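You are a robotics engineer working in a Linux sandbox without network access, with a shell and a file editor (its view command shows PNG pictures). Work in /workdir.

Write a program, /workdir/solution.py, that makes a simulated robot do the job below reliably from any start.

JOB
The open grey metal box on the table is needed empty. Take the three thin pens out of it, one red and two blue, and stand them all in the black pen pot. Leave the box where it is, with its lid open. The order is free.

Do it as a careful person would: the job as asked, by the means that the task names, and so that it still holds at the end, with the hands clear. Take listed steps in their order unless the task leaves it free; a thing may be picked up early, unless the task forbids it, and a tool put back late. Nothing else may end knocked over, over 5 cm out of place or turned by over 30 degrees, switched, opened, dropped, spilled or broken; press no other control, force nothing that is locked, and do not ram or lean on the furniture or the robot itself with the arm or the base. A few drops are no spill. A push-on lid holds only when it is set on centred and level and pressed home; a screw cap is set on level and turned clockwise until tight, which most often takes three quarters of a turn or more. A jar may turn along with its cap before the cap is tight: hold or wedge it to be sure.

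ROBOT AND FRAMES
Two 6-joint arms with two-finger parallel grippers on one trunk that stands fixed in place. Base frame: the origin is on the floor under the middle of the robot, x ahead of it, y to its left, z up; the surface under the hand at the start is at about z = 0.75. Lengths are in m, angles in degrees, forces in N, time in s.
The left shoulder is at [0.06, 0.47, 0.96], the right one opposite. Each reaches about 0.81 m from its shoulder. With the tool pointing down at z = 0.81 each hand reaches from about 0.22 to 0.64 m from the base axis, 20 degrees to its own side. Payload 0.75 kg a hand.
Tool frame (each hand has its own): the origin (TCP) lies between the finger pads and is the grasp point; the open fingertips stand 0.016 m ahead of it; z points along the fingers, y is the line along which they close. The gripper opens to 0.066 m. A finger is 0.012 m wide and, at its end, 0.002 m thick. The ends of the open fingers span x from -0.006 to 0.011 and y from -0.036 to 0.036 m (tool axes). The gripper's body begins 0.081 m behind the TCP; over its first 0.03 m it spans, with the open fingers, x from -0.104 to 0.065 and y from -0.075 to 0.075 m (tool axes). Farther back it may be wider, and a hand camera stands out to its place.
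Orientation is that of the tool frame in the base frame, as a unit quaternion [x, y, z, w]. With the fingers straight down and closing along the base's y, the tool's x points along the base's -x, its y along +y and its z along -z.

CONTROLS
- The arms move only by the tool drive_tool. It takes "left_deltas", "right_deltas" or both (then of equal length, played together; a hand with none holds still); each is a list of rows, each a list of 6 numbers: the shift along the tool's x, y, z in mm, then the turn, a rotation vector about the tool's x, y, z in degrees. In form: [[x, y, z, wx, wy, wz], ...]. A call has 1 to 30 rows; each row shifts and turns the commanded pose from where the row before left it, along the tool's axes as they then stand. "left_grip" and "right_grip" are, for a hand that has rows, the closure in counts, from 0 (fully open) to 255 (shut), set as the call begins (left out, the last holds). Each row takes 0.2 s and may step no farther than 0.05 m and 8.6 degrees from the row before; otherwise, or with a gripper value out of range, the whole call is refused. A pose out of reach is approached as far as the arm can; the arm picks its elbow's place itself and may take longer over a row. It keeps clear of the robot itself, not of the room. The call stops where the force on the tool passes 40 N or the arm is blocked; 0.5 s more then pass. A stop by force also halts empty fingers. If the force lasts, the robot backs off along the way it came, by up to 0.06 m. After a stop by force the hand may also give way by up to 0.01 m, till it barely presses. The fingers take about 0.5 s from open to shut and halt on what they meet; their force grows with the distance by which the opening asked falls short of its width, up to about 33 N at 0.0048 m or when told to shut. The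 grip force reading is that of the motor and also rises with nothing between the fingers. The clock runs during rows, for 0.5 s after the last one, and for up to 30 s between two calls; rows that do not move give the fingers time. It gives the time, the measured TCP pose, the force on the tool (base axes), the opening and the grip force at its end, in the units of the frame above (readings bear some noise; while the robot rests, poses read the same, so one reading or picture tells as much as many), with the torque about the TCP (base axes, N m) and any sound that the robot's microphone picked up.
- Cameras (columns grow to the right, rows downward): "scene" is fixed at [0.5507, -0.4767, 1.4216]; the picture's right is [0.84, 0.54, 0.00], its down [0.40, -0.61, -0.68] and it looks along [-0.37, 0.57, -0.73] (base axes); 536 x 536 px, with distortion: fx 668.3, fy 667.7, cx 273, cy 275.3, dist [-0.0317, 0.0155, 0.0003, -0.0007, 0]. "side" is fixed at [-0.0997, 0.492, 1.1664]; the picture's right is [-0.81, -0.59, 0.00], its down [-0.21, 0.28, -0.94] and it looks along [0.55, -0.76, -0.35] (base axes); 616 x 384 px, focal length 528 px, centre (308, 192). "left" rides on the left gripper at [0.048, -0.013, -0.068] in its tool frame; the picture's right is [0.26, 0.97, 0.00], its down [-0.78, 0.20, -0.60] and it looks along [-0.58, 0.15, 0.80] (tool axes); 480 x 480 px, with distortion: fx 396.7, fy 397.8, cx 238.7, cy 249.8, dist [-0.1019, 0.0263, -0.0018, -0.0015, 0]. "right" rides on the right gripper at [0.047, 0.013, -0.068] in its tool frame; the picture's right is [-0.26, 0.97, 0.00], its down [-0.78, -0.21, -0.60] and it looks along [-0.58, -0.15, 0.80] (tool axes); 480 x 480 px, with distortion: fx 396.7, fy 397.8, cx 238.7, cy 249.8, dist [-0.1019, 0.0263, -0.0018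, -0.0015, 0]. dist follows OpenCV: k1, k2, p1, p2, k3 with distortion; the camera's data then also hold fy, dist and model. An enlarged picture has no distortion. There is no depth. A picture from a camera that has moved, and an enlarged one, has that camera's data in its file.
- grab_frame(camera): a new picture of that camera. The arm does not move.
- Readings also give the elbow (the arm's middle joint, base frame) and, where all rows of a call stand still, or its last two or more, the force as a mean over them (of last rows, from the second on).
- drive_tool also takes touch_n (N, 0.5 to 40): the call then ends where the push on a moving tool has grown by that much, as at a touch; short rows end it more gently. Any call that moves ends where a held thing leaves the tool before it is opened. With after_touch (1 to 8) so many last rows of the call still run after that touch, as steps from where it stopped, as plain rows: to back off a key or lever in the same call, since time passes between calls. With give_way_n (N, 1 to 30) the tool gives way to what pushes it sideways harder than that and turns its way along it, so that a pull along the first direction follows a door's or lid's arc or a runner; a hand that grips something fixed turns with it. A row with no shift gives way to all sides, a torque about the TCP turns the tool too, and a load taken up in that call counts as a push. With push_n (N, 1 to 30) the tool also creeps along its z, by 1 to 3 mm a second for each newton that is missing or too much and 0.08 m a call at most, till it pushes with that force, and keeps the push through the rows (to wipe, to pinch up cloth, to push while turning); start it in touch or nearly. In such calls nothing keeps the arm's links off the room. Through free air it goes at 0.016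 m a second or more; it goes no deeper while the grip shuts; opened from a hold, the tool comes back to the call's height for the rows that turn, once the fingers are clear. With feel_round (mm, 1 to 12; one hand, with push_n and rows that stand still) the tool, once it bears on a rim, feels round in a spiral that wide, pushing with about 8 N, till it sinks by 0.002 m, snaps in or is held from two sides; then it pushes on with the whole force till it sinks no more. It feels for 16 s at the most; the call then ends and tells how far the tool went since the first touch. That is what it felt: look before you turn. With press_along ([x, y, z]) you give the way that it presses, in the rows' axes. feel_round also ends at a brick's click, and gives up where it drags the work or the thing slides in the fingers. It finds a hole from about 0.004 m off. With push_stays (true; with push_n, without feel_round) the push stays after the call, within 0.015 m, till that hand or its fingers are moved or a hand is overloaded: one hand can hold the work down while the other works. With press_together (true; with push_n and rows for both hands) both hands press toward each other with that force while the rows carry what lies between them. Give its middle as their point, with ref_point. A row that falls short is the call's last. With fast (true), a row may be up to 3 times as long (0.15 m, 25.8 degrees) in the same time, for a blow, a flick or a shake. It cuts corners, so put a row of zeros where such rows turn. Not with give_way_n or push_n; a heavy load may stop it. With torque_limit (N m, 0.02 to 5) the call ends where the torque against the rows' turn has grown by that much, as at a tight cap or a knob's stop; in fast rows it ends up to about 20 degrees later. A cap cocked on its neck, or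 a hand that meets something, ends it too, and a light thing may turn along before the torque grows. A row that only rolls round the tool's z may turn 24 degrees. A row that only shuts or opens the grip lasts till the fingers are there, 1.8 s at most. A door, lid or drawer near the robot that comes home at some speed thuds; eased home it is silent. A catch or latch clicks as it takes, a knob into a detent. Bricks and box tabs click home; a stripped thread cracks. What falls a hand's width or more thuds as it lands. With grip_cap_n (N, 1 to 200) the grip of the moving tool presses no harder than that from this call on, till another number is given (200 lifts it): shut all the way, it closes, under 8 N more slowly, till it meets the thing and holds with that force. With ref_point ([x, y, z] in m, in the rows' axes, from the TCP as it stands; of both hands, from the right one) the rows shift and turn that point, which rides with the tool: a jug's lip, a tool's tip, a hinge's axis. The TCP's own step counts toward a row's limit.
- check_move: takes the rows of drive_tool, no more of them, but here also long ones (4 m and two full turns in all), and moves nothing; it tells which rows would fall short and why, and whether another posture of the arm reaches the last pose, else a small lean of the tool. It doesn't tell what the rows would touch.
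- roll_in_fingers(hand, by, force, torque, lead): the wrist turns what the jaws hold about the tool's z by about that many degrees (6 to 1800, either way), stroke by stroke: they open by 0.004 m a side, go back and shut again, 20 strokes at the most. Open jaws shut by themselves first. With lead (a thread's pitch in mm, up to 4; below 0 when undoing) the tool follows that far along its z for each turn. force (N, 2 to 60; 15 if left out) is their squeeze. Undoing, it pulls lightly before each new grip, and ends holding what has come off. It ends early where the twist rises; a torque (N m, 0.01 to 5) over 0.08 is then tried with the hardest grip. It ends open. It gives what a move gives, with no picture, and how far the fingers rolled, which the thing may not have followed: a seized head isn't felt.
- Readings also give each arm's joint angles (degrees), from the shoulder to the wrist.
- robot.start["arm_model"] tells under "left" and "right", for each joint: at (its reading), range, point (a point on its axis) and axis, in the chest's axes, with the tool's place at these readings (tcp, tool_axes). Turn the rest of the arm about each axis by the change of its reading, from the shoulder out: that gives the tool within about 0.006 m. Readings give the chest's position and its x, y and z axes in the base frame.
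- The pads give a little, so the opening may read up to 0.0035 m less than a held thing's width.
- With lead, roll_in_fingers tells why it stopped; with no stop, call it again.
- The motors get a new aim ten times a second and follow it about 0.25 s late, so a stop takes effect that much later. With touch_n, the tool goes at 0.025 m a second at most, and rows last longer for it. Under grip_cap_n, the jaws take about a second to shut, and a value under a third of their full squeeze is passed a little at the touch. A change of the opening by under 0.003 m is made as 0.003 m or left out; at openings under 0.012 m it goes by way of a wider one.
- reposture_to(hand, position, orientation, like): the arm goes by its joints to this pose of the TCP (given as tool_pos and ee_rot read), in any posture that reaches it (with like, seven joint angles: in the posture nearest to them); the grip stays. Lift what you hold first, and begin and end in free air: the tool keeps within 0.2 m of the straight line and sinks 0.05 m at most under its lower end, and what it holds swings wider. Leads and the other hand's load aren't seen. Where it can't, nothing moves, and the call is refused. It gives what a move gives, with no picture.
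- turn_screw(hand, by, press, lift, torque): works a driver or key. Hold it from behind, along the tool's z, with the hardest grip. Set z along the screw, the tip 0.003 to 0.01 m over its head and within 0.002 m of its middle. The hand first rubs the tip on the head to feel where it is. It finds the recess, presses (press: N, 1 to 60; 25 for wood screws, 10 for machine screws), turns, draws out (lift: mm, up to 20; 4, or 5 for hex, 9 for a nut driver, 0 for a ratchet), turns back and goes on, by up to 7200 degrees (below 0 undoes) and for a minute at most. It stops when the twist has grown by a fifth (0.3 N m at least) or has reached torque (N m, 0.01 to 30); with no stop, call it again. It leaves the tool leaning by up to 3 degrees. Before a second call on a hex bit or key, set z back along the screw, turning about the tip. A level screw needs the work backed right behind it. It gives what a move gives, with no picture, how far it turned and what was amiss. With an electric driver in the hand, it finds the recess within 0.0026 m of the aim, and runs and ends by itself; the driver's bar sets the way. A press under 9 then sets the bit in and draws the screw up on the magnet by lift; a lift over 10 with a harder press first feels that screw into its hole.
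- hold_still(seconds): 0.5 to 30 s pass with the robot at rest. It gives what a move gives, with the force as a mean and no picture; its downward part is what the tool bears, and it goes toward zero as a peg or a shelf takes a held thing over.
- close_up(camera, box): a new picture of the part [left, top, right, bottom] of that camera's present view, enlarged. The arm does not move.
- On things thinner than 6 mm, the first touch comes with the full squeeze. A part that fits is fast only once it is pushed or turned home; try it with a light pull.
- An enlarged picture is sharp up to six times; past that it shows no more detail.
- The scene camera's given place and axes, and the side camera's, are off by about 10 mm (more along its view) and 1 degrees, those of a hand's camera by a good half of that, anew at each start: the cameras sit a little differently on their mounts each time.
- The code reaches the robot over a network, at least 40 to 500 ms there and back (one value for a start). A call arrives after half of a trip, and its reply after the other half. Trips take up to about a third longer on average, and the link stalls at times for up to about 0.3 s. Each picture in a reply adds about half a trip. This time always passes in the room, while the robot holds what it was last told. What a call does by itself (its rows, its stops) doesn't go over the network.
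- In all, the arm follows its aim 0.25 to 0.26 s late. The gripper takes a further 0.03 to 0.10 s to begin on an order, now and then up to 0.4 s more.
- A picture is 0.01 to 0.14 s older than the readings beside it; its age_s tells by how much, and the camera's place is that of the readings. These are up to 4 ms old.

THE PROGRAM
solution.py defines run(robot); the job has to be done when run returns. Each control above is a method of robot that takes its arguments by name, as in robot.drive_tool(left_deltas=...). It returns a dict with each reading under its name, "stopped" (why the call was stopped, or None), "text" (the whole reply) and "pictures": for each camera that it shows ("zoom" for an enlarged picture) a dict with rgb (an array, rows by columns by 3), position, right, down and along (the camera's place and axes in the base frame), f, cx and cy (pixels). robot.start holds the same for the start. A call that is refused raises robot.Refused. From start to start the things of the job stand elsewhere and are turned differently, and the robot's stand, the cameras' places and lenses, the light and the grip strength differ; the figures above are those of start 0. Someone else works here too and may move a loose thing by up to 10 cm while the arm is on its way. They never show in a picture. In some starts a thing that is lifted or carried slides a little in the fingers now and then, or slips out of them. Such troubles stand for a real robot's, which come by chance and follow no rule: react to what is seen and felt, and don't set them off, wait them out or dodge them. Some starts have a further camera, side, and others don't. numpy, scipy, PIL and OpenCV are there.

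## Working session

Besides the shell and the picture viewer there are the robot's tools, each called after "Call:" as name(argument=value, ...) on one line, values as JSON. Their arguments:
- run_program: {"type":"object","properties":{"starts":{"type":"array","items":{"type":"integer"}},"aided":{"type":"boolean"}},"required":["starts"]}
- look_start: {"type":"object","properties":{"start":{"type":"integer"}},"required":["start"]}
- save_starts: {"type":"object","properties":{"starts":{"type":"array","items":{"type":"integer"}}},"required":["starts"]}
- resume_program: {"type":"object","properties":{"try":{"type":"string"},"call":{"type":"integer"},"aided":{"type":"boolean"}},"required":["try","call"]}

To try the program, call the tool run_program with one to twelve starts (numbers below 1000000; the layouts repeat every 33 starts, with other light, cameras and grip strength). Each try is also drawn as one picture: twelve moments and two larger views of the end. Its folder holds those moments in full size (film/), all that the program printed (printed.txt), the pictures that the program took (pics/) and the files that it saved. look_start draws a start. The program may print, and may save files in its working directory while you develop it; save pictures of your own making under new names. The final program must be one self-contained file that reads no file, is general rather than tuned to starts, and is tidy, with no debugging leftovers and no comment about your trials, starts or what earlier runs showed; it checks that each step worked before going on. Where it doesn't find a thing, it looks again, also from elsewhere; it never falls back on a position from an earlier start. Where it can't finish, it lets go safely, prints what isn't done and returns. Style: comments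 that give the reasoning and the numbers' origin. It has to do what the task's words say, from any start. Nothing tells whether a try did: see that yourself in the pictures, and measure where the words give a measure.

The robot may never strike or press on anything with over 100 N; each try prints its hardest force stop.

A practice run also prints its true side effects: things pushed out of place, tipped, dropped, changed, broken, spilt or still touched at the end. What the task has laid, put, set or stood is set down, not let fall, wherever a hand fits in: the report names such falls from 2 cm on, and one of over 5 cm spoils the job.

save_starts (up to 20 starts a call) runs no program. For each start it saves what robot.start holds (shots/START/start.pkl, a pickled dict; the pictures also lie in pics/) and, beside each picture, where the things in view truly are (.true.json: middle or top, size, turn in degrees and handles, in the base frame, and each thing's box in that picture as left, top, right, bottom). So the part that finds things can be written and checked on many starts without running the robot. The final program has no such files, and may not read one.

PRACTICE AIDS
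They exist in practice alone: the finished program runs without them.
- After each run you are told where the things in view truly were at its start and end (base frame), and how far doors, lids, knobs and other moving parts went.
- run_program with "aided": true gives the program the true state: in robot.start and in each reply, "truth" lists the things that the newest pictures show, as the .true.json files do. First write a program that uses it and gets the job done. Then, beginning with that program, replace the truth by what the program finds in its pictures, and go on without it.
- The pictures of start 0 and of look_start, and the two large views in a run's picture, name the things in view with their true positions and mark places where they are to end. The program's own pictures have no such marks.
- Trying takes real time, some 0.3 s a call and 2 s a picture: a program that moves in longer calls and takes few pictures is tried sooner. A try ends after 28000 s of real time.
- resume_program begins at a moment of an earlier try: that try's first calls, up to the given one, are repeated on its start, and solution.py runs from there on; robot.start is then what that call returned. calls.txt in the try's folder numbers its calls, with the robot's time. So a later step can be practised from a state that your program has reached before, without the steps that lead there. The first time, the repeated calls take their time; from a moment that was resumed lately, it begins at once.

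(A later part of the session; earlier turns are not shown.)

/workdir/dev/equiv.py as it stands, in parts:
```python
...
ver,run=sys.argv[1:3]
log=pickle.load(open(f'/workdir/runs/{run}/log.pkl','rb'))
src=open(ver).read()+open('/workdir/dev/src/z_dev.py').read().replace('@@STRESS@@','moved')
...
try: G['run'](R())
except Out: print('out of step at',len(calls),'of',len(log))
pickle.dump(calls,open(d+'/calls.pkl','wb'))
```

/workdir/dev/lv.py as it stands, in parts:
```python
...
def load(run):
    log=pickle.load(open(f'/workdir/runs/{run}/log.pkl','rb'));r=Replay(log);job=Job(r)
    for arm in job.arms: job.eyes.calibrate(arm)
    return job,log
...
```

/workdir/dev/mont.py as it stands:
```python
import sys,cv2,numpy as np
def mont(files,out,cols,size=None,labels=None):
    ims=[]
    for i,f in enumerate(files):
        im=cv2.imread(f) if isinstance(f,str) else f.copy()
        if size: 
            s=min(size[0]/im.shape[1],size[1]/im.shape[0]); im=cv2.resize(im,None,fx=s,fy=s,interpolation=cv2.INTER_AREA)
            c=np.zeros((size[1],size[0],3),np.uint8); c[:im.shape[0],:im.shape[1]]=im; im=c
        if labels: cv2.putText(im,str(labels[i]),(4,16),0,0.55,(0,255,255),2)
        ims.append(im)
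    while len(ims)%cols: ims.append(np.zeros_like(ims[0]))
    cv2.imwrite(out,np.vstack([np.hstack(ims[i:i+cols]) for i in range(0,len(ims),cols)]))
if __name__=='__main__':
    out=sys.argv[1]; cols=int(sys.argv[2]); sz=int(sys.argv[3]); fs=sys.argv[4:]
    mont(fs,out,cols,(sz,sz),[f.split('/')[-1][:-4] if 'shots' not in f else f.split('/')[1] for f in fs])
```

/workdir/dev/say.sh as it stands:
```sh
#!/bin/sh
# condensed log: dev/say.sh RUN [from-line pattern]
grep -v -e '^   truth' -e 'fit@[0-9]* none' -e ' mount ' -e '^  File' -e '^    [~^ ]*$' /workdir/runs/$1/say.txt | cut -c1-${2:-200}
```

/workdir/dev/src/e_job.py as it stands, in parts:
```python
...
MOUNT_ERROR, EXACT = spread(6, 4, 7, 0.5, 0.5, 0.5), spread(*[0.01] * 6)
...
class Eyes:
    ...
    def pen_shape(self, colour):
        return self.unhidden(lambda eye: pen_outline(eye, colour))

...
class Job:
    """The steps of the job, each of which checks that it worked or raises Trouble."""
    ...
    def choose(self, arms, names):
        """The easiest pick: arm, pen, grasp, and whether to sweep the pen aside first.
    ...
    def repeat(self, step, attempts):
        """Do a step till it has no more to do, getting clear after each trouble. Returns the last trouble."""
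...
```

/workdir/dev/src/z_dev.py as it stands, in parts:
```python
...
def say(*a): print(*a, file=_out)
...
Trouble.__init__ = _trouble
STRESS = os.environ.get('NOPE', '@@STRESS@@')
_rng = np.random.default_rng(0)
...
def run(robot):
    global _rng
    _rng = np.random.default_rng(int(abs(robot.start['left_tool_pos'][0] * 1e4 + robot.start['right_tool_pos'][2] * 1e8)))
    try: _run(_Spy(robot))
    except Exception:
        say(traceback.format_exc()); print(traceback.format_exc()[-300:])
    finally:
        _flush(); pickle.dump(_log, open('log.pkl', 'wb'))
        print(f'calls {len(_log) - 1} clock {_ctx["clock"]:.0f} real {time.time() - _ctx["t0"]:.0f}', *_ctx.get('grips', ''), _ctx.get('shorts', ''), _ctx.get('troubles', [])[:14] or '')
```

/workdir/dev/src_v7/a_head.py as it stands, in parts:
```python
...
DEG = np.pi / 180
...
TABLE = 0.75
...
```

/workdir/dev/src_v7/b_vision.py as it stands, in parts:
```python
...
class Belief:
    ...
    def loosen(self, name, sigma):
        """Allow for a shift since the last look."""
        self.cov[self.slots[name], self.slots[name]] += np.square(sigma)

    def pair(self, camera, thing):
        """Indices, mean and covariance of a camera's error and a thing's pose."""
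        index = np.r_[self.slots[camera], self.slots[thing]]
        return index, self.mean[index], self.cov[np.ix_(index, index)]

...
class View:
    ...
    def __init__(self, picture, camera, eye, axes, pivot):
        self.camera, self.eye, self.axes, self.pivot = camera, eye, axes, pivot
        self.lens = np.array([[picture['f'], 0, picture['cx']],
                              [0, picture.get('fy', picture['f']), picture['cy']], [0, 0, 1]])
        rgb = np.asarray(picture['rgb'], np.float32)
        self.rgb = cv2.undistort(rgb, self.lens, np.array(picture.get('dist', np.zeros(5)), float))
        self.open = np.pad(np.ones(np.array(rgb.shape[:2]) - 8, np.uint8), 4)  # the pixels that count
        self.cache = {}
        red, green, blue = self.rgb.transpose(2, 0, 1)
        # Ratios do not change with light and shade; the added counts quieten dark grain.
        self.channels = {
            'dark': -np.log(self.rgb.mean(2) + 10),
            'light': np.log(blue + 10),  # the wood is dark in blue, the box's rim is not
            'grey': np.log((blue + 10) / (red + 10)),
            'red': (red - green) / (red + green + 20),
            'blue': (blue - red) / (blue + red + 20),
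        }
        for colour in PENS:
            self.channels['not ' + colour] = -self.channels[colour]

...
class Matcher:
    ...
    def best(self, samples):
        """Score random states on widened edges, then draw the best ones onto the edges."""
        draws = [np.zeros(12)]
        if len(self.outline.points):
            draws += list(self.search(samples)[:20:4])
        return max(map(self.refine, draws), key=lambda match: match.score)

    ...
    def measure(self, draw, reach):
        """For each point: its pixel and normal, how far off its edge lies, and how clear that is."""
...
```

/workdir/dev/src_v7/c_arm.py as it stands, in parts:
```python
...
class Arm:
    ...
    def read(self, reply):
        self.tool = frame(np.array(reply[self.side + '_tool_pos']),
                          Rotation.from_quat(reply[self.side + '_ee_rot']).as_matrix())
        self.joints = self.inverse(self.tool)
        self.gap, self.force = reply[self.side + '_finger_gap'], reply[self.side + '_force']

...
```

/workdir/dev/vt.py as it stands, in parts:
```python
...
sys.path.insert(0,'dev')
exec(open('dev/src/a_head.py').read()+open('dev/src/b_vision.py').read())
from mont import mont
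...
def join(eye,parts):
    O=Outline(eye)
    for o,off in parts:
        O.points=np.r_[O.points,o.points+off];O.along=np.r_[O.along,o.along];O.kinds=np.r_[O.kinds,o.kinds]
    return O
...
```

```bash
cd /workdir && dev/say.sh 028_start2 230 | sed -n '/\] part/,/recover/p' | sed -n 1,30p; echo; dev/say.sh 028_start0 250 | grep -e TROUBLE -e CHOSE -e PENS -e plan_ -e '^\[' | sed -n 1,70p
```

```text
[84 t=181] part 
   gap@85 left 0.007 -> 0.0076
   go@86 left n3 p [450.2 181.  790. ] err [-1.8 -0.6 -1.4] dq [-0.1 -0.1  0.5 -0.3 -0.5 -0.1] q [-38  34  94   6  43 -43] lead [ 0.   0.4  0.8 -0.3 -0.9  0. ] F [-2.9, 0.3, 5.4] gap 0.0076
   go@87 left n1 p [455.  179.4 787. ] err [ 2.  -2.2  1.5] dq [-0.2 -0.1 -0.1  0.4 -0.6 -0.4] q [-38  35  93   7  42 -43] lead [ 0.   0.4 -0.4  0.1 -0.9  0. ] F [-10.7, 7.6, 5.1] gap 0.0076
   go@88 left n1 p [455.9 177.6 783.6] err [ 2.3 -4.   2.1] dq [-0.2 -0.1 -0.1  0.1 -0.9 -0.4] q [-38  36  93   7  41 -43] lead [ 0.   0.4 -0.4 -0.3 -0.9  0. ] F [-11.1, 7.5, 4.2] gap 0.0076
   go@89 left n1 p [455.8 178.  782.5] err [ 1.6 -3.7  4.9] dq [-0.2 -0.4 -0.3 -0.1 -0.  -0.1] q [-38  36  93   7  41 -43] lead [ 0.   0.4 -0.4 -0.3  0.   0. ] F [-13.4, 10.2, 6.8] gap 0.0076
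   LOWERED short 4.9
   go@90 left n1 p [456.  181.1 781.3] err [ 1.1 -0.6  2.6] dq [-0.  -0.4  0.2  0.3 -0.3 -0.4] q [-38  36  93   7  41 -43] lead [ 0.   0.4  0.8 -0.3  0.   0. ] F [8.1, -6.1, 10.4] gap 0.0079
   gap@91 left 0.015 -> 0.0148
   go@92 left n1 p [456.4 182.  781.2] err [1.5 0.3 3.6] dq [ 0.1 -0.5  0.1  0.2 -0.1 -0.4] q [-38  36  93   7  41 -43] lead [ 0.   0.4 -0.4 -0.3  0.   0. ] F [-11.5, 8.9, 6.3] gap 0.0146
   gap@93 left 0.023 -> 0.0225
   go@94 left n1 p [457.1 181.6 778.9] err [ 2.2 -0.1  1.5] dq [ 0.1 -0.2  0.1  0.4 -0.5 -0.8] q [-38  36  93   7  41 -44] lead [ 0.   0.4  0.8 -0.3 -0.9  0. ] F [6.1, -3.0, 9.6] gap 0.0223
   gap@95 left 0.032 -> 0.032
   go@96 left n1 p [457.6 182.1 779. ] err [2.7 0.4 3.7] dq [ 0.2 -0.4  0.   0.1 -0.2 -0.4] q [-38  36  93   7  41 -43] lead [-0.2  0.4  0.8 -0.3  0.   0. ] F [2.7, 0.8, 8.2] gap 0.032
   gap@97 left 0.018 -> 0.0173
   go@98 left n1 p [456.1 180.1 777.8] err [ 1.2 -1.6  3.8] dq [-0.  -0.3 -0.4 -0.2  0.4 -0.2] q [-38  37  93   7  42 -43] lead [-0.2  0.4 -0.4 -0.3  0.   0. ] F [-14.2, 11.7, 4.6] gap 0.0173
   gap@99 left 0 -> 0.0117
   STOPPED stopped in row 4 (left hand): the force on the tool passed its limit at 40 N (the readings are from after the stop); the commanded pose is now the measured one
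   go@100 left n6 p [457.5 179.2 788. ] err [  2.6  -2.5 -65.6] dq [-0.1  7.3  1.7  1.  -9.3 -2. ] q [-38  36  92   7  43 -43] lead [0. 0. 0. 0. 0. 0.] F [4.4, -3.7, 2.7] gap 0.0
[100] TROUBLE the left arm was stopped: stopped in row 4 (left hand): the force on the tool passed its limit at 40 N (the readings are from after the stop); the commanded pose is now the measured one
[100 t=206] recover 
[146 t=306] part 
   gap@147 left 0.007 -> 0.0068
   go@148 left n3 p [451.3 201.6 788.1] err [ 0.2 -0.8 -0.5] dq [ 0.   0.2 -0.2 -0.2  0.1 -0.1] q [-37  39  86   8  58 -48] lead [ 0.2  0.3  0.5  0.  -0.  -0.3] F [2.8, -3.3, 6.1] gap 0.0068
   go@149 left n1 p [450.8 202.5 782.8] err [-0.5 -0.9  0.1] dq [-0.   0.  -0.1 -0.2  0.1 -0.2] q [-37  39  86   8  57 -48] lead [ 0.2  0.3  0.5  0.  -0.  -0.3] F [3.2, -3.6, 5.5] gap 0.0068
   go@150 left n1 p [451.3 203.4 779.3] err [-0.1 -0.7  0.6] dq [ 0.1 -0.1  0.1 -0.4 -0.2  0.5] q [-37  40  86   8  57 -48] lead [ 0.2  0.3  0.5  0.  -0.   0.4] F [3.1, -3.9, 5.7] gap 0.0068
   go@151 left n1 p [451.5 204.  777.9] err [ 0.  -0.7  3.1] dq [ 0.1 -0.4  0.  -0.5  0.2  0.3] q [-37  40  86   8  56 -48] lead [ 0.2  0.3  0.5  0.  -0.  -0.3] F [-2.2, 1.4, 10.2] gap 0.007
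   LOWERED short 3.1
   go@152 left n1 p [451.5 204.1 777.8] err [-0.1 -1.3  3.3] dq [-0.  -0.3 -0.1 -0.4  0.4  0.2] q [-37  40  86   8  57 -48] lead [ 0.2  0.3  0.5  0.  -0.  -0.3] F [-3.9, 1.5, 10.4] gap 0.0072
   gap@153 left 0.015 -> 0.0151

[8 t=14] survey 
   PENS [('red 0', 'red', array([384.1,  35.1, 759.1,   0. ,   0.1,   0.3])), ('blue 0', 'blue', array([385.1, -14.8, 759.1,   0. ,   0.1,   0.5])), ('blue 1', 'blue', array([383.1,  84.8, 759.1,   0. ,   0. ,   0.3]))]
   plan_pick left red 0 False [  7.6 -48.7  -0.2] cost 0.26
   plan_pick left blue 0 False [ 10.6 -46.1  -2. ] cost 0.28
   plan_pick left blue 1 False [  9.1 -48.   -0.8] cost 0.31
   plan_pick right red 0 False [  8.2 -48.4   5.2] cost 0.22
   plan_pick right blue 0 False [  8.9 -47.3  -0.7] cost 0.03
   plan_pick right blue 1 False [ 14.  -37.   12.8] cost 1.05
   CHOSE right blue 0 blue [385.1 -14.8 759.1   0.    0.1   0.5] [  8.9 -47.3  -0.7] 
[15 t=36] pick 
[40] TROUBLE T-pair
[40 t=92] recover 
[41 t=94] survey 
   PENS [('red 0', 'red', array([390.7,  43.3, 759. ,  -0. ,   0. ,  -0.9])), ('blue 0', 'blue', array([389.8,  30.7, 759.1,   0. ,   0. ,   0.7])), ('blue 1', 'blue', array([390.2,  92.4, 759.1,   0. ,   0. ,  -0.2]))]
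   plan_pick left red 0 False [ 10.9 -44.6  -0.7] cost 1.22
   plan_pick left blue 0 False [ 10.1 -45.1  -1.2] cost 1.21
   plan_pick left blue 1 False [  8.  -47.4   0.9] cost 0.25
   plan_pick right red 0 False [ 12.  -42.8   4.2] cost 1.39
   plan_pick right blue 0 False [  7.  -48.7   4.9] cost 1.21
   plan_pick right blue 1 False [ 17.9 -33.8  13.3] cost 1.33
   CHOSE left blue 1 blue [390.2  92.4 759.1   0.    0.   -0.2] [  8.  -47.4   0.9] 
[45 t=106] pick 
[60] TROUBLE the left arm was stopped: stopped in row 8 (left hand): the held thing left the tool; the commanded pose is now the measured one
[60 t=145] recover 
[62 t=151] survey 
   PENS [('red 0', 'red', array([394.3,  47.8, 759. ,  -0. ,   0. ,  -1.5])), ('blue 0', 'blue', array([393.1,  35.2, 759.1,   0. ,   0. ,   0.2])), ('blue 1', 'blue', array([386.6,  92.8, 759.1,  -0. ,   0.1,   1. ]))]
   plan_pick left red 0 False [  8.4 -46.7  -4.6] cost 1.25
   plan_pick left blue 0 False [  9.1 -46.2  -2.8] cost 1.22
   plan_pick left blue 1 False [ 11.1 -38.9   5.1] cost 0.62
   plan_pick right red 0 False [  7.7 -46.8   6.7] cost 1.47
   plan_pick right blue 0 False [  8.8 -47.6   4.7] cost 1.27
   plan_pick right blue 1 False [  8.3 -39.   15.2] cost 1.81
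   CHOSE left blue 1 blue [386.6  92.8 759.1  -0.    0.1   1. ] [ 11.1 -38.9   5.1] 
[66 t=162] pick 
[81 t=201] put_away 
   plan_stand [137.   16.3  -0.8 -15.6   8.8] cost 0.37
[82 t=201] stand 
[83] TROUBLE the left arm was stopped: stopped in row 8 (left hand): the held thing left the tool; the commanded pose is now the measured one
[83 t=205] recover 
[85 t=210] survey 
   PENS [('red 0', 'red', array([395.4,  49.8, 759. ,  -0. ,   0. ,  -1.3])), ('blue 0', 'blue', array([470.2,  14.2, 759. ,   0. ,  -0. ,  89. ])), ('blue 1', 'blue', array([394.9,  37.4, 759.1,   0. ,   0. ,   0.4]))]
   plan_pick left red 0 False [  9.3 -45.3  -0.9] cost 1.18
   plan_pick left blue 1 False [ 11.2 -44.9  -1. ] cost 1.18
   plan_pick right red 0 False [  5.1 -48.9   8.2] cost 1.54
   plan_pick right blue 1 False [ 14.  -41.5   3.8] cost 1.33
   CHOSE left red 0 red [395.4  49.8 759.   -0.    0.   -1.3] [  9.3 -45.3  -0.9] 
[89 t=221] pick 
[95 t=246] part 
[111 t=274] put_away 
   plan_stand [97.5 15.1  1.   0.1 16.2] cost 0.17
[112 t=274] stand 
   plan_stand [93.4 16.4 -3.3 -3.8 16.6] cost 0.09
   plan_pick left blue 1 False [ 11.  -44.4   0.3] cost 0.67
   plan_pick right blue 1 False [ 14.7 -37.1   5.4] cost 1.03
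   CHOSE left blue 1 blue [396.1  38.4 759.1   0.    0.    0.3] [ 11.  -44.4   0.3] 
[130 t=301] pick 
[144 t=336] put_away 
   plan_stand [-262.9   12.8   -1.5   16.6   10.7] cost 0.48
[145 t=336] stand 
[146] TROUBLE the left arm was stopped: stopped in row 1 (left hand): the held thing left the tool; the commanded pose is now the measured one
[146 t=338] recover 
[148 t=343] survey 
   PENS [('blue 0', 'blue', array([472.8,  15.1, 759. ,  -0. ,   0. ,  89. ])), ('blue 1', 'blue', array([399. ,  13.5, 759.1,   0. ,  -0. ,  11.3]))]
   plan_pick left blue 1 False [  9.5 -42.9  -3.8] cost 0.89
   plan_pick right blue 1 False [ 21.2 -35.9   5.5] cost 0.75
   CHOSE right blue 1 blue [399.   13.5 759.1   0.   -0.   11.3] [ 21.2 -35.9   5.5] 
[152 t=355] pick 
[167 t=393] put_away 
   plan_stand [271.1  13.1   4.8  18.4  -5.8] cost 0.62
[168 t=393] stand 
```

```bash
cd /workdir && python - <<'E'
import glob,re,collections
tot=collections.Counter()
for f in sorted(glob.glob('runs/0[1-2]*/say.txt')):
    L=open(f).read().split('\n'); picks=[]
    for i,l in enumerate(L):
        m=re.match(r'\s+gap@(\d+) (\w+) 0 -> ([\d.]+)',l)
        if m and 0.005<float(m[3])<0.016:
            lost=''
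            for k in L[i+1:]:
                if re.match(r'\s+gap@',k): break
                mm=re.match(r'\[(\d+)\] TROUBLE.*(left the tool|no pen in)',k)
                if mm: lost='L%d'%(int(mm[1])-int(m[1])); break
            picks.append('%.1f%s'%(float(m[3])*1e3,lost)); tot[(round(float(m[3])*1e3),bool(lost))]+=1
    if any('L' in p for p in picks): print(f.split('/')[1],*picks)
for g in range(6,16): print(g,tot[g,False],tot[g,True])
E
python dev/mont.py /tmp/m1.png 3 520 runs/028_start11/v050.jpg runs/028_start11/v054.jpg runs/028_start0/v204.jpg 2>&1; ls runs/028_start0/*.jpg | tr '\n' ' ' | sed 's#runs/028_start0/##g'
```

```text
012_start6 8.7 8.4L11 11.5L1 9.3 11.8L1 8.4
014_start5 11.4L1 11.1 11.4 9.1
015_start9 11.2L1 11.2 10.1 8.6
016_start15 11.5L1 11.8L1 11.5 11.5 11.5
016_start20 9.0 8.8L1 10.8L1 12.0 9.0
016_start21 9.1 8.8L1 10.9 9.1
016_start32 11.6 9.0 11.3L1 11.7 9.0 8.6 11.8L1 11.8L1 11.3
017_start23 11.7L1 9.1L1 11.2 9.1 12.0L1 12.0
017_start24 11.2L3 11.5 11.2 11.2
017_start26 10.6L1 11.6 11.2 10.2L1 9.2 8.9L1 9.2
017_start29 10.9 10.9 9.5L1 9.0
017_start30 9.1 11.2 11.2L1 8.8L1 9.4L1 9.1
017_start31 11.3L1 9.1L1 11.3 9.1 9.1
017_start32 11.3 11.6 12.0 11.8L1 11.4 11.8 12.1
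017_start6 9.0L1 10.5 9.3L3 11.5 8.4L1 10.9 8.1 11.8
020_start0 11.2L1 11.6 12.0 9.0
020_start9 11.2 11.5 11.5 11.2 11.9L1 11.9
021_start0 9.4L1 11.4 11.6 9.2 11.4 10.8
021_start20 11.0L1 10.6 9.0 11.2
022_start14 9.2 11.4L1 9.4 9.4 10.8 9.0L1 10.8 8.3 11.6
022_start29 11.5 11.5L3 11.5L1 10.9 9.2 9.2 9.0 11.8L1 11.8
022_start32 11.4L1 11.4 11.9 8.7L1 8.9L1 9.3 8.3 9.2 11.6L1 11.7 11.7 8.6L3 11.4
023_start18 10.9 11.5L1 11.2 11.5
023_start23 11.2L1 11.4 11.4 11.4
023_start5 11.4 11.1 11.1L1 8.8 9.0L1 11.4
028_start0 11.6L1 11.6L3 11.8 9.2L3 11.0
6 0 0
7 0 0
8 11 2
9 71 16
10 13 2
11 92 14
12 92 17
13 0 0
14 0 0
15 0 0
[ WARN:0@0.013] global loadsave.cpp:275 findDecoder imread_('runs/028_start0/v204.jpg'): can't open/read file: check file path/integrity
Traceback (most recent call last):
  File "/workdir/dev/mont.py", line 15, in <module>
    mont(fs,out,cols,(sz,sz),[f.split('/')[-1][:-4] if 'shots' not in f else f.split('/')[1] for f in fs])
    ~~~~^^^^^^^^^^^^^^^^^^^^^^^^^^^^^^^^^^^^^^^^^^^^^^^^^^^^^^^^^^^^^^^^^^^^^^^^^^^^^^^^^^^^^^^^^^^^^^^^^^
  File "/workdir/dev/mont.py", line 7, in mont
    s=min(size[0]/im.shape[1],size[1]/im.shape[0]); im=cv2.resize(im,None,fx=s,fy=s,interpolation=cv2.INTER_AREA)
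                  ^^^^^^^^
AttributeError: 'NoneType' object has no attribute 'shape'
v002.jpg v004.jpg v006.jpg v008.jpg v015.jpg v021.jpg v023.jpg v045.jpg v049.jpg v051.jpg v066.jpg v070.jpg v072.jpg v082.jpg v089.jpg v093.jpg v095.jpg v112.jpg v114.jpg v115.jpg v116.jpg v117.jpg v125.jpg v130.jpg v133.jpg v135.jpg v145.jpg v152.jpg v156.jpg v158.jpg v168.jpg v170.jpg v171.jpg v172.jpg v173.jpg v181.jpg v182.jpg v187.jpg v192.jpg v193.jpg v194.jpg v195.jpg v197.jpg v201.jpg v202.jpg v205.jpg v209.jpg v210.jpg v211.jpg v212.jpg v214.jpg v216.jpg v218.jpg v220.jpg v222.jpg v224.jpg v226.jpg v229.jpg v233.jpg v234.jpg v235.jpg v236.jpg v238.jpg v240.jpg v242.jpg v244.jpg v246.jpg v248.jpg v250.jpg v254.jpg v256.jpg v260.jpg v262.jpg v266.jpg v268.jpg 
```

```bash
cd /workdir && python - <<'E'
import pickle,cv2,numpy as np
log=pickle.load(open('runs/028_start11/log.pkl','rb'))
ims=[]
for i in (50,54):
    p=list(log[i][2]['pictures'].values())[0]; ims.append(np.clip(p['rgb'][...,::-1]*1.5,0,255).astype(np.uint8))
log=pickle.load(open('runs/028_start0/log.pkl','rb'))
p=list(log[187][2]['pictures'].values())[0]; ims.append(cv2.resize(np.clip(p['rgb'][...,::-1]*1.3,0,255).astype(np.uint8),(480,480)))
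cv2.imwrite('/tmp/m1.png',np.hstack(ims))
E
```

```text
(no output)
```

View /tmp/m1.png

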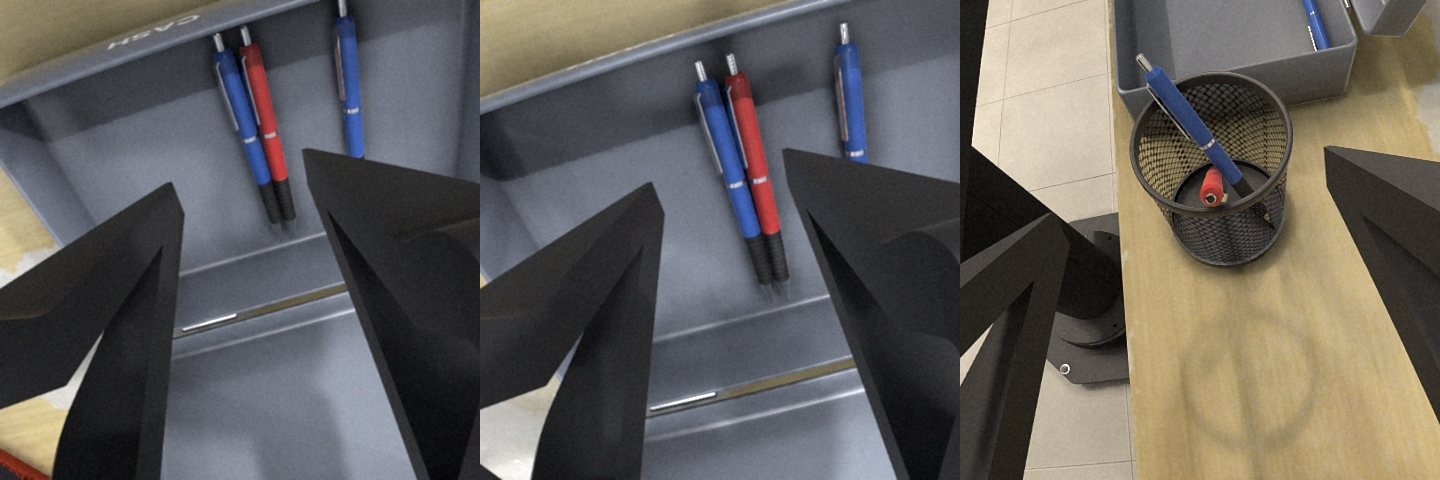

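```bash
cd /workdir && cat > dev/replay.py <<'E'
"""replay.py RUN STRESS [last call]: feed a logged run's replies to the present sources"""
import sys,pickle,os,glob,numpy as np
run,stress=sys.argv[1:3]; last=int(sys.argv[3]) if len(sys.argv)>3 else 10**6
log=pickle.load(open(f'/workdir/runs/{run}/log.pkl','rb'))
src=''.join(open(f).read() for f in sorted(glob.glob('/workdir/dev/src/*.py'))).replace('@@STRESS@@',stress).replace("pickle.dump(_log, open('log.pkl', 'wb'))","pass")
d=f'/workdir/runs/rp_{run}';os.makedirs(d,exist_ok=True);os.chdir(d)
calls=[]
class Out(BaseException): pass
class R:
    start=log[0][2]
    class Refused(Exception): pass
    def __getattr__(s,name):
        def f(**k):
            calls.append((name,k));i=len(calls)
            if i>=len(log) or i>last or log[i][0]!=name or set(k)!=set(log[i][1]) or k.get('camera')!=log[i][1].get('camera'): raise Out()
            return log[i][2]
        return f
G={};exec(compile(src,'x','exec'),G)
try: G['run'](R())
except Out: print('out of step at',len(calls),'of',len(log))
E
python - <<'E'
def sub(p, old, new):
    s=open(p).read(); assert s.count(old)==1,(p,old,s.count(old)); open(p,'w').write(s.replace(old,new))
b='dev/src/b_vision.py'
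sub(b,"""            'red': (red - green) / (red + green + 20),
            'blue': (blue - red) / (blue + red + 20),
""","""            # Other colours count as grey, so that a neighbouring pen does not draw an edge its way.
            'red': np.maximum(red - green, 0) / (red + green + 20),
            'blue': np.maximum(blue - red, 0) / (blue + red + 20),
""")
E
nproc; python dev/replay.py 028_start11 pair 55; dev/say.sh rp_028_start11 200 | grep -e 'fit@5[0-9]' -e PENS | head -20
```

```text
2
calls 53 clock 146 real 23  ['40:T-pair']
out of step at 54 of 189
   PENS [('red 0', 'red', array([359.3,  53.4, 759. ,  -0. ,   0. ,  -1.8])), ('blue 0', 'blue', array([359.1,   3.6, 759. ,  -0. ,   0. ,  -2.1])), ('blue 1', 'blue', array([359.5, 103.2, 759. ,   0.
   PENS [('red 0', 'red', array([359.3,  50.6, 759. ,  -0. ,   0. ,  -1.3])), ('blue 0', 'blue', array([358.2,  39.2, 759. ,  -0. ,   0.1,  -0.8])), ('blue 1', 'blue', array([359.7,  99.7, 759. ,   0.
   fit@50 right light line sc 14.7 sh 0.76 chi 1.1 cam [-1.2  3.1  5.4  1.6  0.9  0.3] obj [360.   46.2 750.   -0.   -0.   -0.2]
   fit@50 right light line sc 10.9 sh 0.65 chi 0.6 cam [-0.   0.1  2.9  1.5  0.2 -0. ] obj [361.7  46.2 750.   -0.   -0.   -0.2]
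   fit@50 right dark step sc 13.4 sh 0.72 chi 1.0 cam [-1.3  3.6  5.4  1.5  0.9 -0.1] obj [359.   37.2 759.1  -0.    0.2   0.8]
   fit@50 right dark step sc 13.8 sh 0.71 chi 0.2 cam [-1.1  3.1  5.4  1.6  0.9  0.2] obj [359.3  37.2 759.   -0.    0.    1.2]
   fit@50 right dark step sc 7.2 sh 0.59 chi 0.2 cam [-1.   3.2  5.4  1.6  0.9  0.2] obj [ 316.9   36.2  759.    -0.     0.  -178.6]
   fit@50 right dark step sc 14.0 sh 0.72 chi 0.5 cam [-1.   3.1  5.4  1.6  0.9  0.2] obj [354.7  37.1 767.    0.    3.1   1.1]
   fit@50 right dark step sc 12.8 sh 0.71 chi 1.4 cam [-1.3  3.1  5.4  1.6  0.9  0.2] obj [355.4  37.1 765.5   0.    2.5   1.1]
   fit@50 right dark step sc 17.0 sh 0.83 chi 1.1 cam [-1.   3.1  5.4  1.6  0.9  0.2] obj [345.8  37.1 782.7   0.    8.7   0.6]
   fit@50 right dark step sc 11.5 sh 0.65 chi 0.7 cam [-0.8  3.1  5.3  1.6  0.9  0.2] obj [334.7  37.3 795.2  -0.  -20.3   1.5]
   fit@50 right dark step sc 13.6 sh 0.77 chi 2.1 cam [-1.2  3.1  5.5  1.6  0.9  0.2] obj [339.4  37.2 793.4   0.   11.4   1. ]
   fit@50 right dark step sc 8.2 sh 0.64 chi 0.2 cam [-1.3  3.1  5.4  1.6  0.9  0.2] obj [ 315.4   36.4  767.2    0.     6.7 -179. ]
   fit@50 right dark step sc 12.7 sh 0.75 chi 1.7 cam [-2.1  2.9  5.3  1.6  0.9  0.3] obj [ 327.3   37.   775.3    0.   -17.6 -179.9]
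   fit@50 right dark step sc 7.8 sh 0.60 chi 1.1 cam [-2.   3.   5.3  1.6  0.9  0.3] obj [323.   37.  783.   -0.   21.1 178.7]
   fit@50 right dark step sc 15.0 sh 0.77 chi 1.2 cam [-1.9  3.1  5.4  1.6  0.9  0.3] obj [ 321.8   36.8  787.8   -0.   -23.6 -179.7]
   fit@50 right dark step sc 8.1 sh 0.62 chi 1.3 cam [-1.9  3.1  5.5  1.5  0.9  0.3] obj [ 314.3   36.6  800.    -0.    -2.6 -180.2]
   fit@50 right dark step sc 7.2 sh 0.61 chi 0.1 cam [-1.1  3.2  5.3  1.6  0.9  0.2] obj [318.5  98.8 759.    0.    0.  179.1]
   fit@50 right dark step sc 8.7 sh 0.76 chi 0.1 cam [-1.3  3.1  5.4  1.6  0.9  0.3] obj [360.7  98.2 759.   -0.   -0.   -1.6]
   fit@50 right dark step sc 6.8 sh 0.61 chi 0.5 cam [-1.4  3.1  5.4  1.6  0.9  0.3] obj [317.9  97.2 763.6  -0.    6.2 177.3]
```

```bash
cd /workdir && cat > dev/walls.py <<'E'
import sys,glob,pickle,numpy as np,multiprocessing as mp,os
os.environ['OMP_NUM_THREADS']='1'
src=''.join(open(f).read() for f in sorted(glob.glob('/workdir/dev/src/[a-e]*.py')))
exec(compile(src,'x','exec'))
start=pickle.load(open('/workdir/shots/3402/start.pkl','rb'))
class R:
    start=start
    Refused=Exception
LAY={0:(.402,.05,.377,-.154),1:(.452,.07,.475,-.155),2:(.502,.228,.414,-.094),3:(.577,.15,.475,-.045),4:(.452,.007,.35,-.262),11:(.36,.05,.418,-.224),15:(.387,.15,.265,-.068),16:(.452,-.072,.436,-.344),18:(.452,.231,.38,-.128)}
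POS={'back':[(0.073,y,s*90) for y in (-.04,.04) for s in (1,-1)],'front':[(-0.075,y,s*90) for y in (-.04,.04) for s in (1,-1)],
     'side':[(0,s*0.114,a) for s in (1,-1) for a in (0,180)],'mid':[(0,0,a) for a in (45,90,135,180,-45,-90,-135)],'near':[(0.055,0,90),(-0.055,0,90),(0,.095,0),(0,-.095,0)]}
def one(a):
    l,(x,y,yaw)=a; bx,by,px,py=LAY[l]; j=Job(R()); B=j.belief
    B.start('box',np.array([bx-0.002,by,TABLE,0,0,0]),EXACT); B.start('pot',np.array([px,py,TABLE,0,0,0]),EXACT)
    B.start('p',np.array([bx-0.002+x,by+y,TABLE+.009,0,0,yaw*DEG]),EXACT); j.table.lying={'p':'blue'}
    try: arm,_,g,sw=j.choose(j.arms,['p'])
    except Trouble: return '-----'
    return arm.side[0]+('S' if sw else ' ')+'%3d'%round(g[2]/DEG)
if __name__=='__main__':
    kinds=sys.argv[1:] or list(POS)
    with mp.Pool(os.cpu_count()) as P:
        for l in LAY:
            print('%2d'%l,*[k+': '+'|'.join(P.map(one,[(l,p) for p in POS[k]])) for k in kinds],flush=True)
E
OMP_NUM_THREADS=1 OPENBLAS_NUM_THREADS=1 timeout 560 python dev/walls.py back front side
```

```text
 0 back: -----|-----|-----|----- front: -----|-----|-----|----- side: lS 27|lS-27|lS-27|lS 27
 1 back: -----|-----|-----|----- front: -----|-----|-----|----- side: lS 27|lS-27|lS-27|lS 27
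 2 back: -----|-----|-----|----- front: -----|-----|-----|----- side: lS 27|lS-27|lS-27|-----
 3 back: -----|-----|-----|----- front: -----|-----|-----|----- side: lS 27|lS-27|lS-27|lS 27
 4 back: -----|-----|-----|----- front: -----|-----|-----|----- side: lS 27|lS-27|-----|-----
11 back: -----|-----|-----|----- front: -----|-----|-----|----- side: lS 27|lS-27|lS-27|lS 27
15 back: -----|-----|-----|----- front: -----|-----|-----|----- side: lS 27|lS-27|lS-27|lS 27
16 back: -----|-----|-----|----- front: -----|-----|-----|----- side: rS 27|rS-27|rS-27|rS 27
18 back: -----|-----|-----|----- front: -----|-----|-----|----- side: lS 27|lS-27|lS-27|-----
```

```bash
cd /workdir && cat > /tmp/z.py <<'E'
import sys,pickle,glob,numpy as np,cv2,os
log=pickle.load(open('/workdir/runs/028_start11/log.pkl','rb'))
src=''.join(open(f).read() for f in sorted(glob.glob('/workdir/dev/src/*.py'))).replace('@@STRESS@@','pair').replace("pickle.dump(_log, open('log.pkl', 'wb'))","pass")
os.chdir('/tmp'); calls=[]
class Out(BaseException): pass
class R:
    start=log[0][2]
    class Refused(Exception): pass
    def __getattr__(s,name):
        def f(**k):
            calls.append(name); return log[len(calls)][2]
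        return f
G={};exec(compile(src,'x','exec'),G)
def tp(s,view,name):
    if len(calls)<50: return old(s,view,name)
    s.belief.loosen(name,G['NUDGED'])
    M=G['Matcher'](view,s.pen_shape('blue'),*s.belief.pair(view.camera,name)[1:]); m=M.best(2500)
    d=np.linalg.solve(M.root,m.mean-M.mean); at,n,off,f=M.measure(d,1.2*M.blur); at,n,off2,f2=M.measure(d,4*M.blur)
    print('blur',M.blur); 
    for k in range(len(at)): print(M.outline.kinds[k][:6],'%.1f'%f[k],'%.1f'%off2[k],end=' | ')
    Z=7; x0,y0=190,20
    ims=[]
    for im in (np.clip(view.rgb[...,::-1]*1.5,0,255),np.repeat(np.clip(view.channels['blue']*400,0,255)[...,None],3,2)):
        im=cv2.resize(im[y0:y0+215,x0:x0+110].astype(np.uint8),None,fx=4,fy=4,interpolation=cv2.INTER_CUBIC)
        for u,ff in zip(at,f): cv2.circle(im,tuple(int(v) for v in (u-[x0,y0]+.5)*4),2,(0,255,0) if ff>.5 else (255,0,255),-1)
        ims.append(im)
    cv2.imwrite('/tmp/m1.png',np.hstack(ims)); raise Out()
old=G['Eyes'].track_pen; G['Eyes'].track_pen=tp
try: G['run'](R())
except Out: pass
E
python /tmp/z.py
```

```text
blur 1.5
blue s 0.9 0.0 | blue s 1.0 0.0 | blue s 1.0 0.5 | blue s 1.0 0.0 | blue s 1.0 0.0 | blue s 1.0 -0.5 | blue s 1.0 0.0 | blue s 1.0 -0.5 | blue s 1.0 0.5 | blue s 0.0 2.0 | blue s 1.0 1.0 | blue s 1.0 0.5 | blue s 1.0 0.5 | blue s 1.0 0.5 | blue s 1.0 0.0 | blue s 1.0 0.0 | dark s 1.0 0.0 | dark s 1.0 0.5 | dark s 1.0 0.0 | dark s 1.0 0.0 | dark s 1.0 -0.5 | dark s 1.0 -0.5 | dark s 1.0 -0.5 | blue s 0.0 5.0 | blue s 0.0 4.0 | blue s 0.0 4.0 | blue s 0.0 3.5 | blue s 0.0 3.5 | blue s 0.0 3.0 | blue s 0.0 2.5 | blue s 0.0 2.5 | blue s 0.0 2.0 | blue s 0.9 1.0 | blue s 1.0 0.0 | blue s 1.0 0.0 | blue s 1.0 0.0 | blue s 1.0 0.0 | blue s 1.0 0.0 | blue s 1.0 0.0 | dark s 0.0 4.5 | dark s 0.0 5.0 | dark s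 0.0 4.5 | dark s 0.0 3.5 | dark s 0.0 3.5 | dark s 0.0 4.0 | dark s 0.0 3.5 | blue s 1.0 0.0 | blue s 1.0 0.0 | blue s 1.0 0.0 | blue s 1.0 0.0 | blue s 1.0 0.0 | blue s 1.0 0.0 | blue s 1.0 0.0 | blue g 1.0 0.0 | blue g 1.0 0.0 | blue g 1.0 0.0 | blue g 1.0 0.0 | blue g 1.0 0.0 | blue g 1.0 0.0 | blue g 1.0 0.5 | dark s 0.0 -6.0 | dark s 0.3 -1.0 | dark s 0.9 -0.5 | dark s 1.0 0.0 | dark s 1.0 0.5 | dark s 1.0 0.5 | dark s 1.0 0.0 | calls 50 clock 136 real 22  ['40:T-pair']
```

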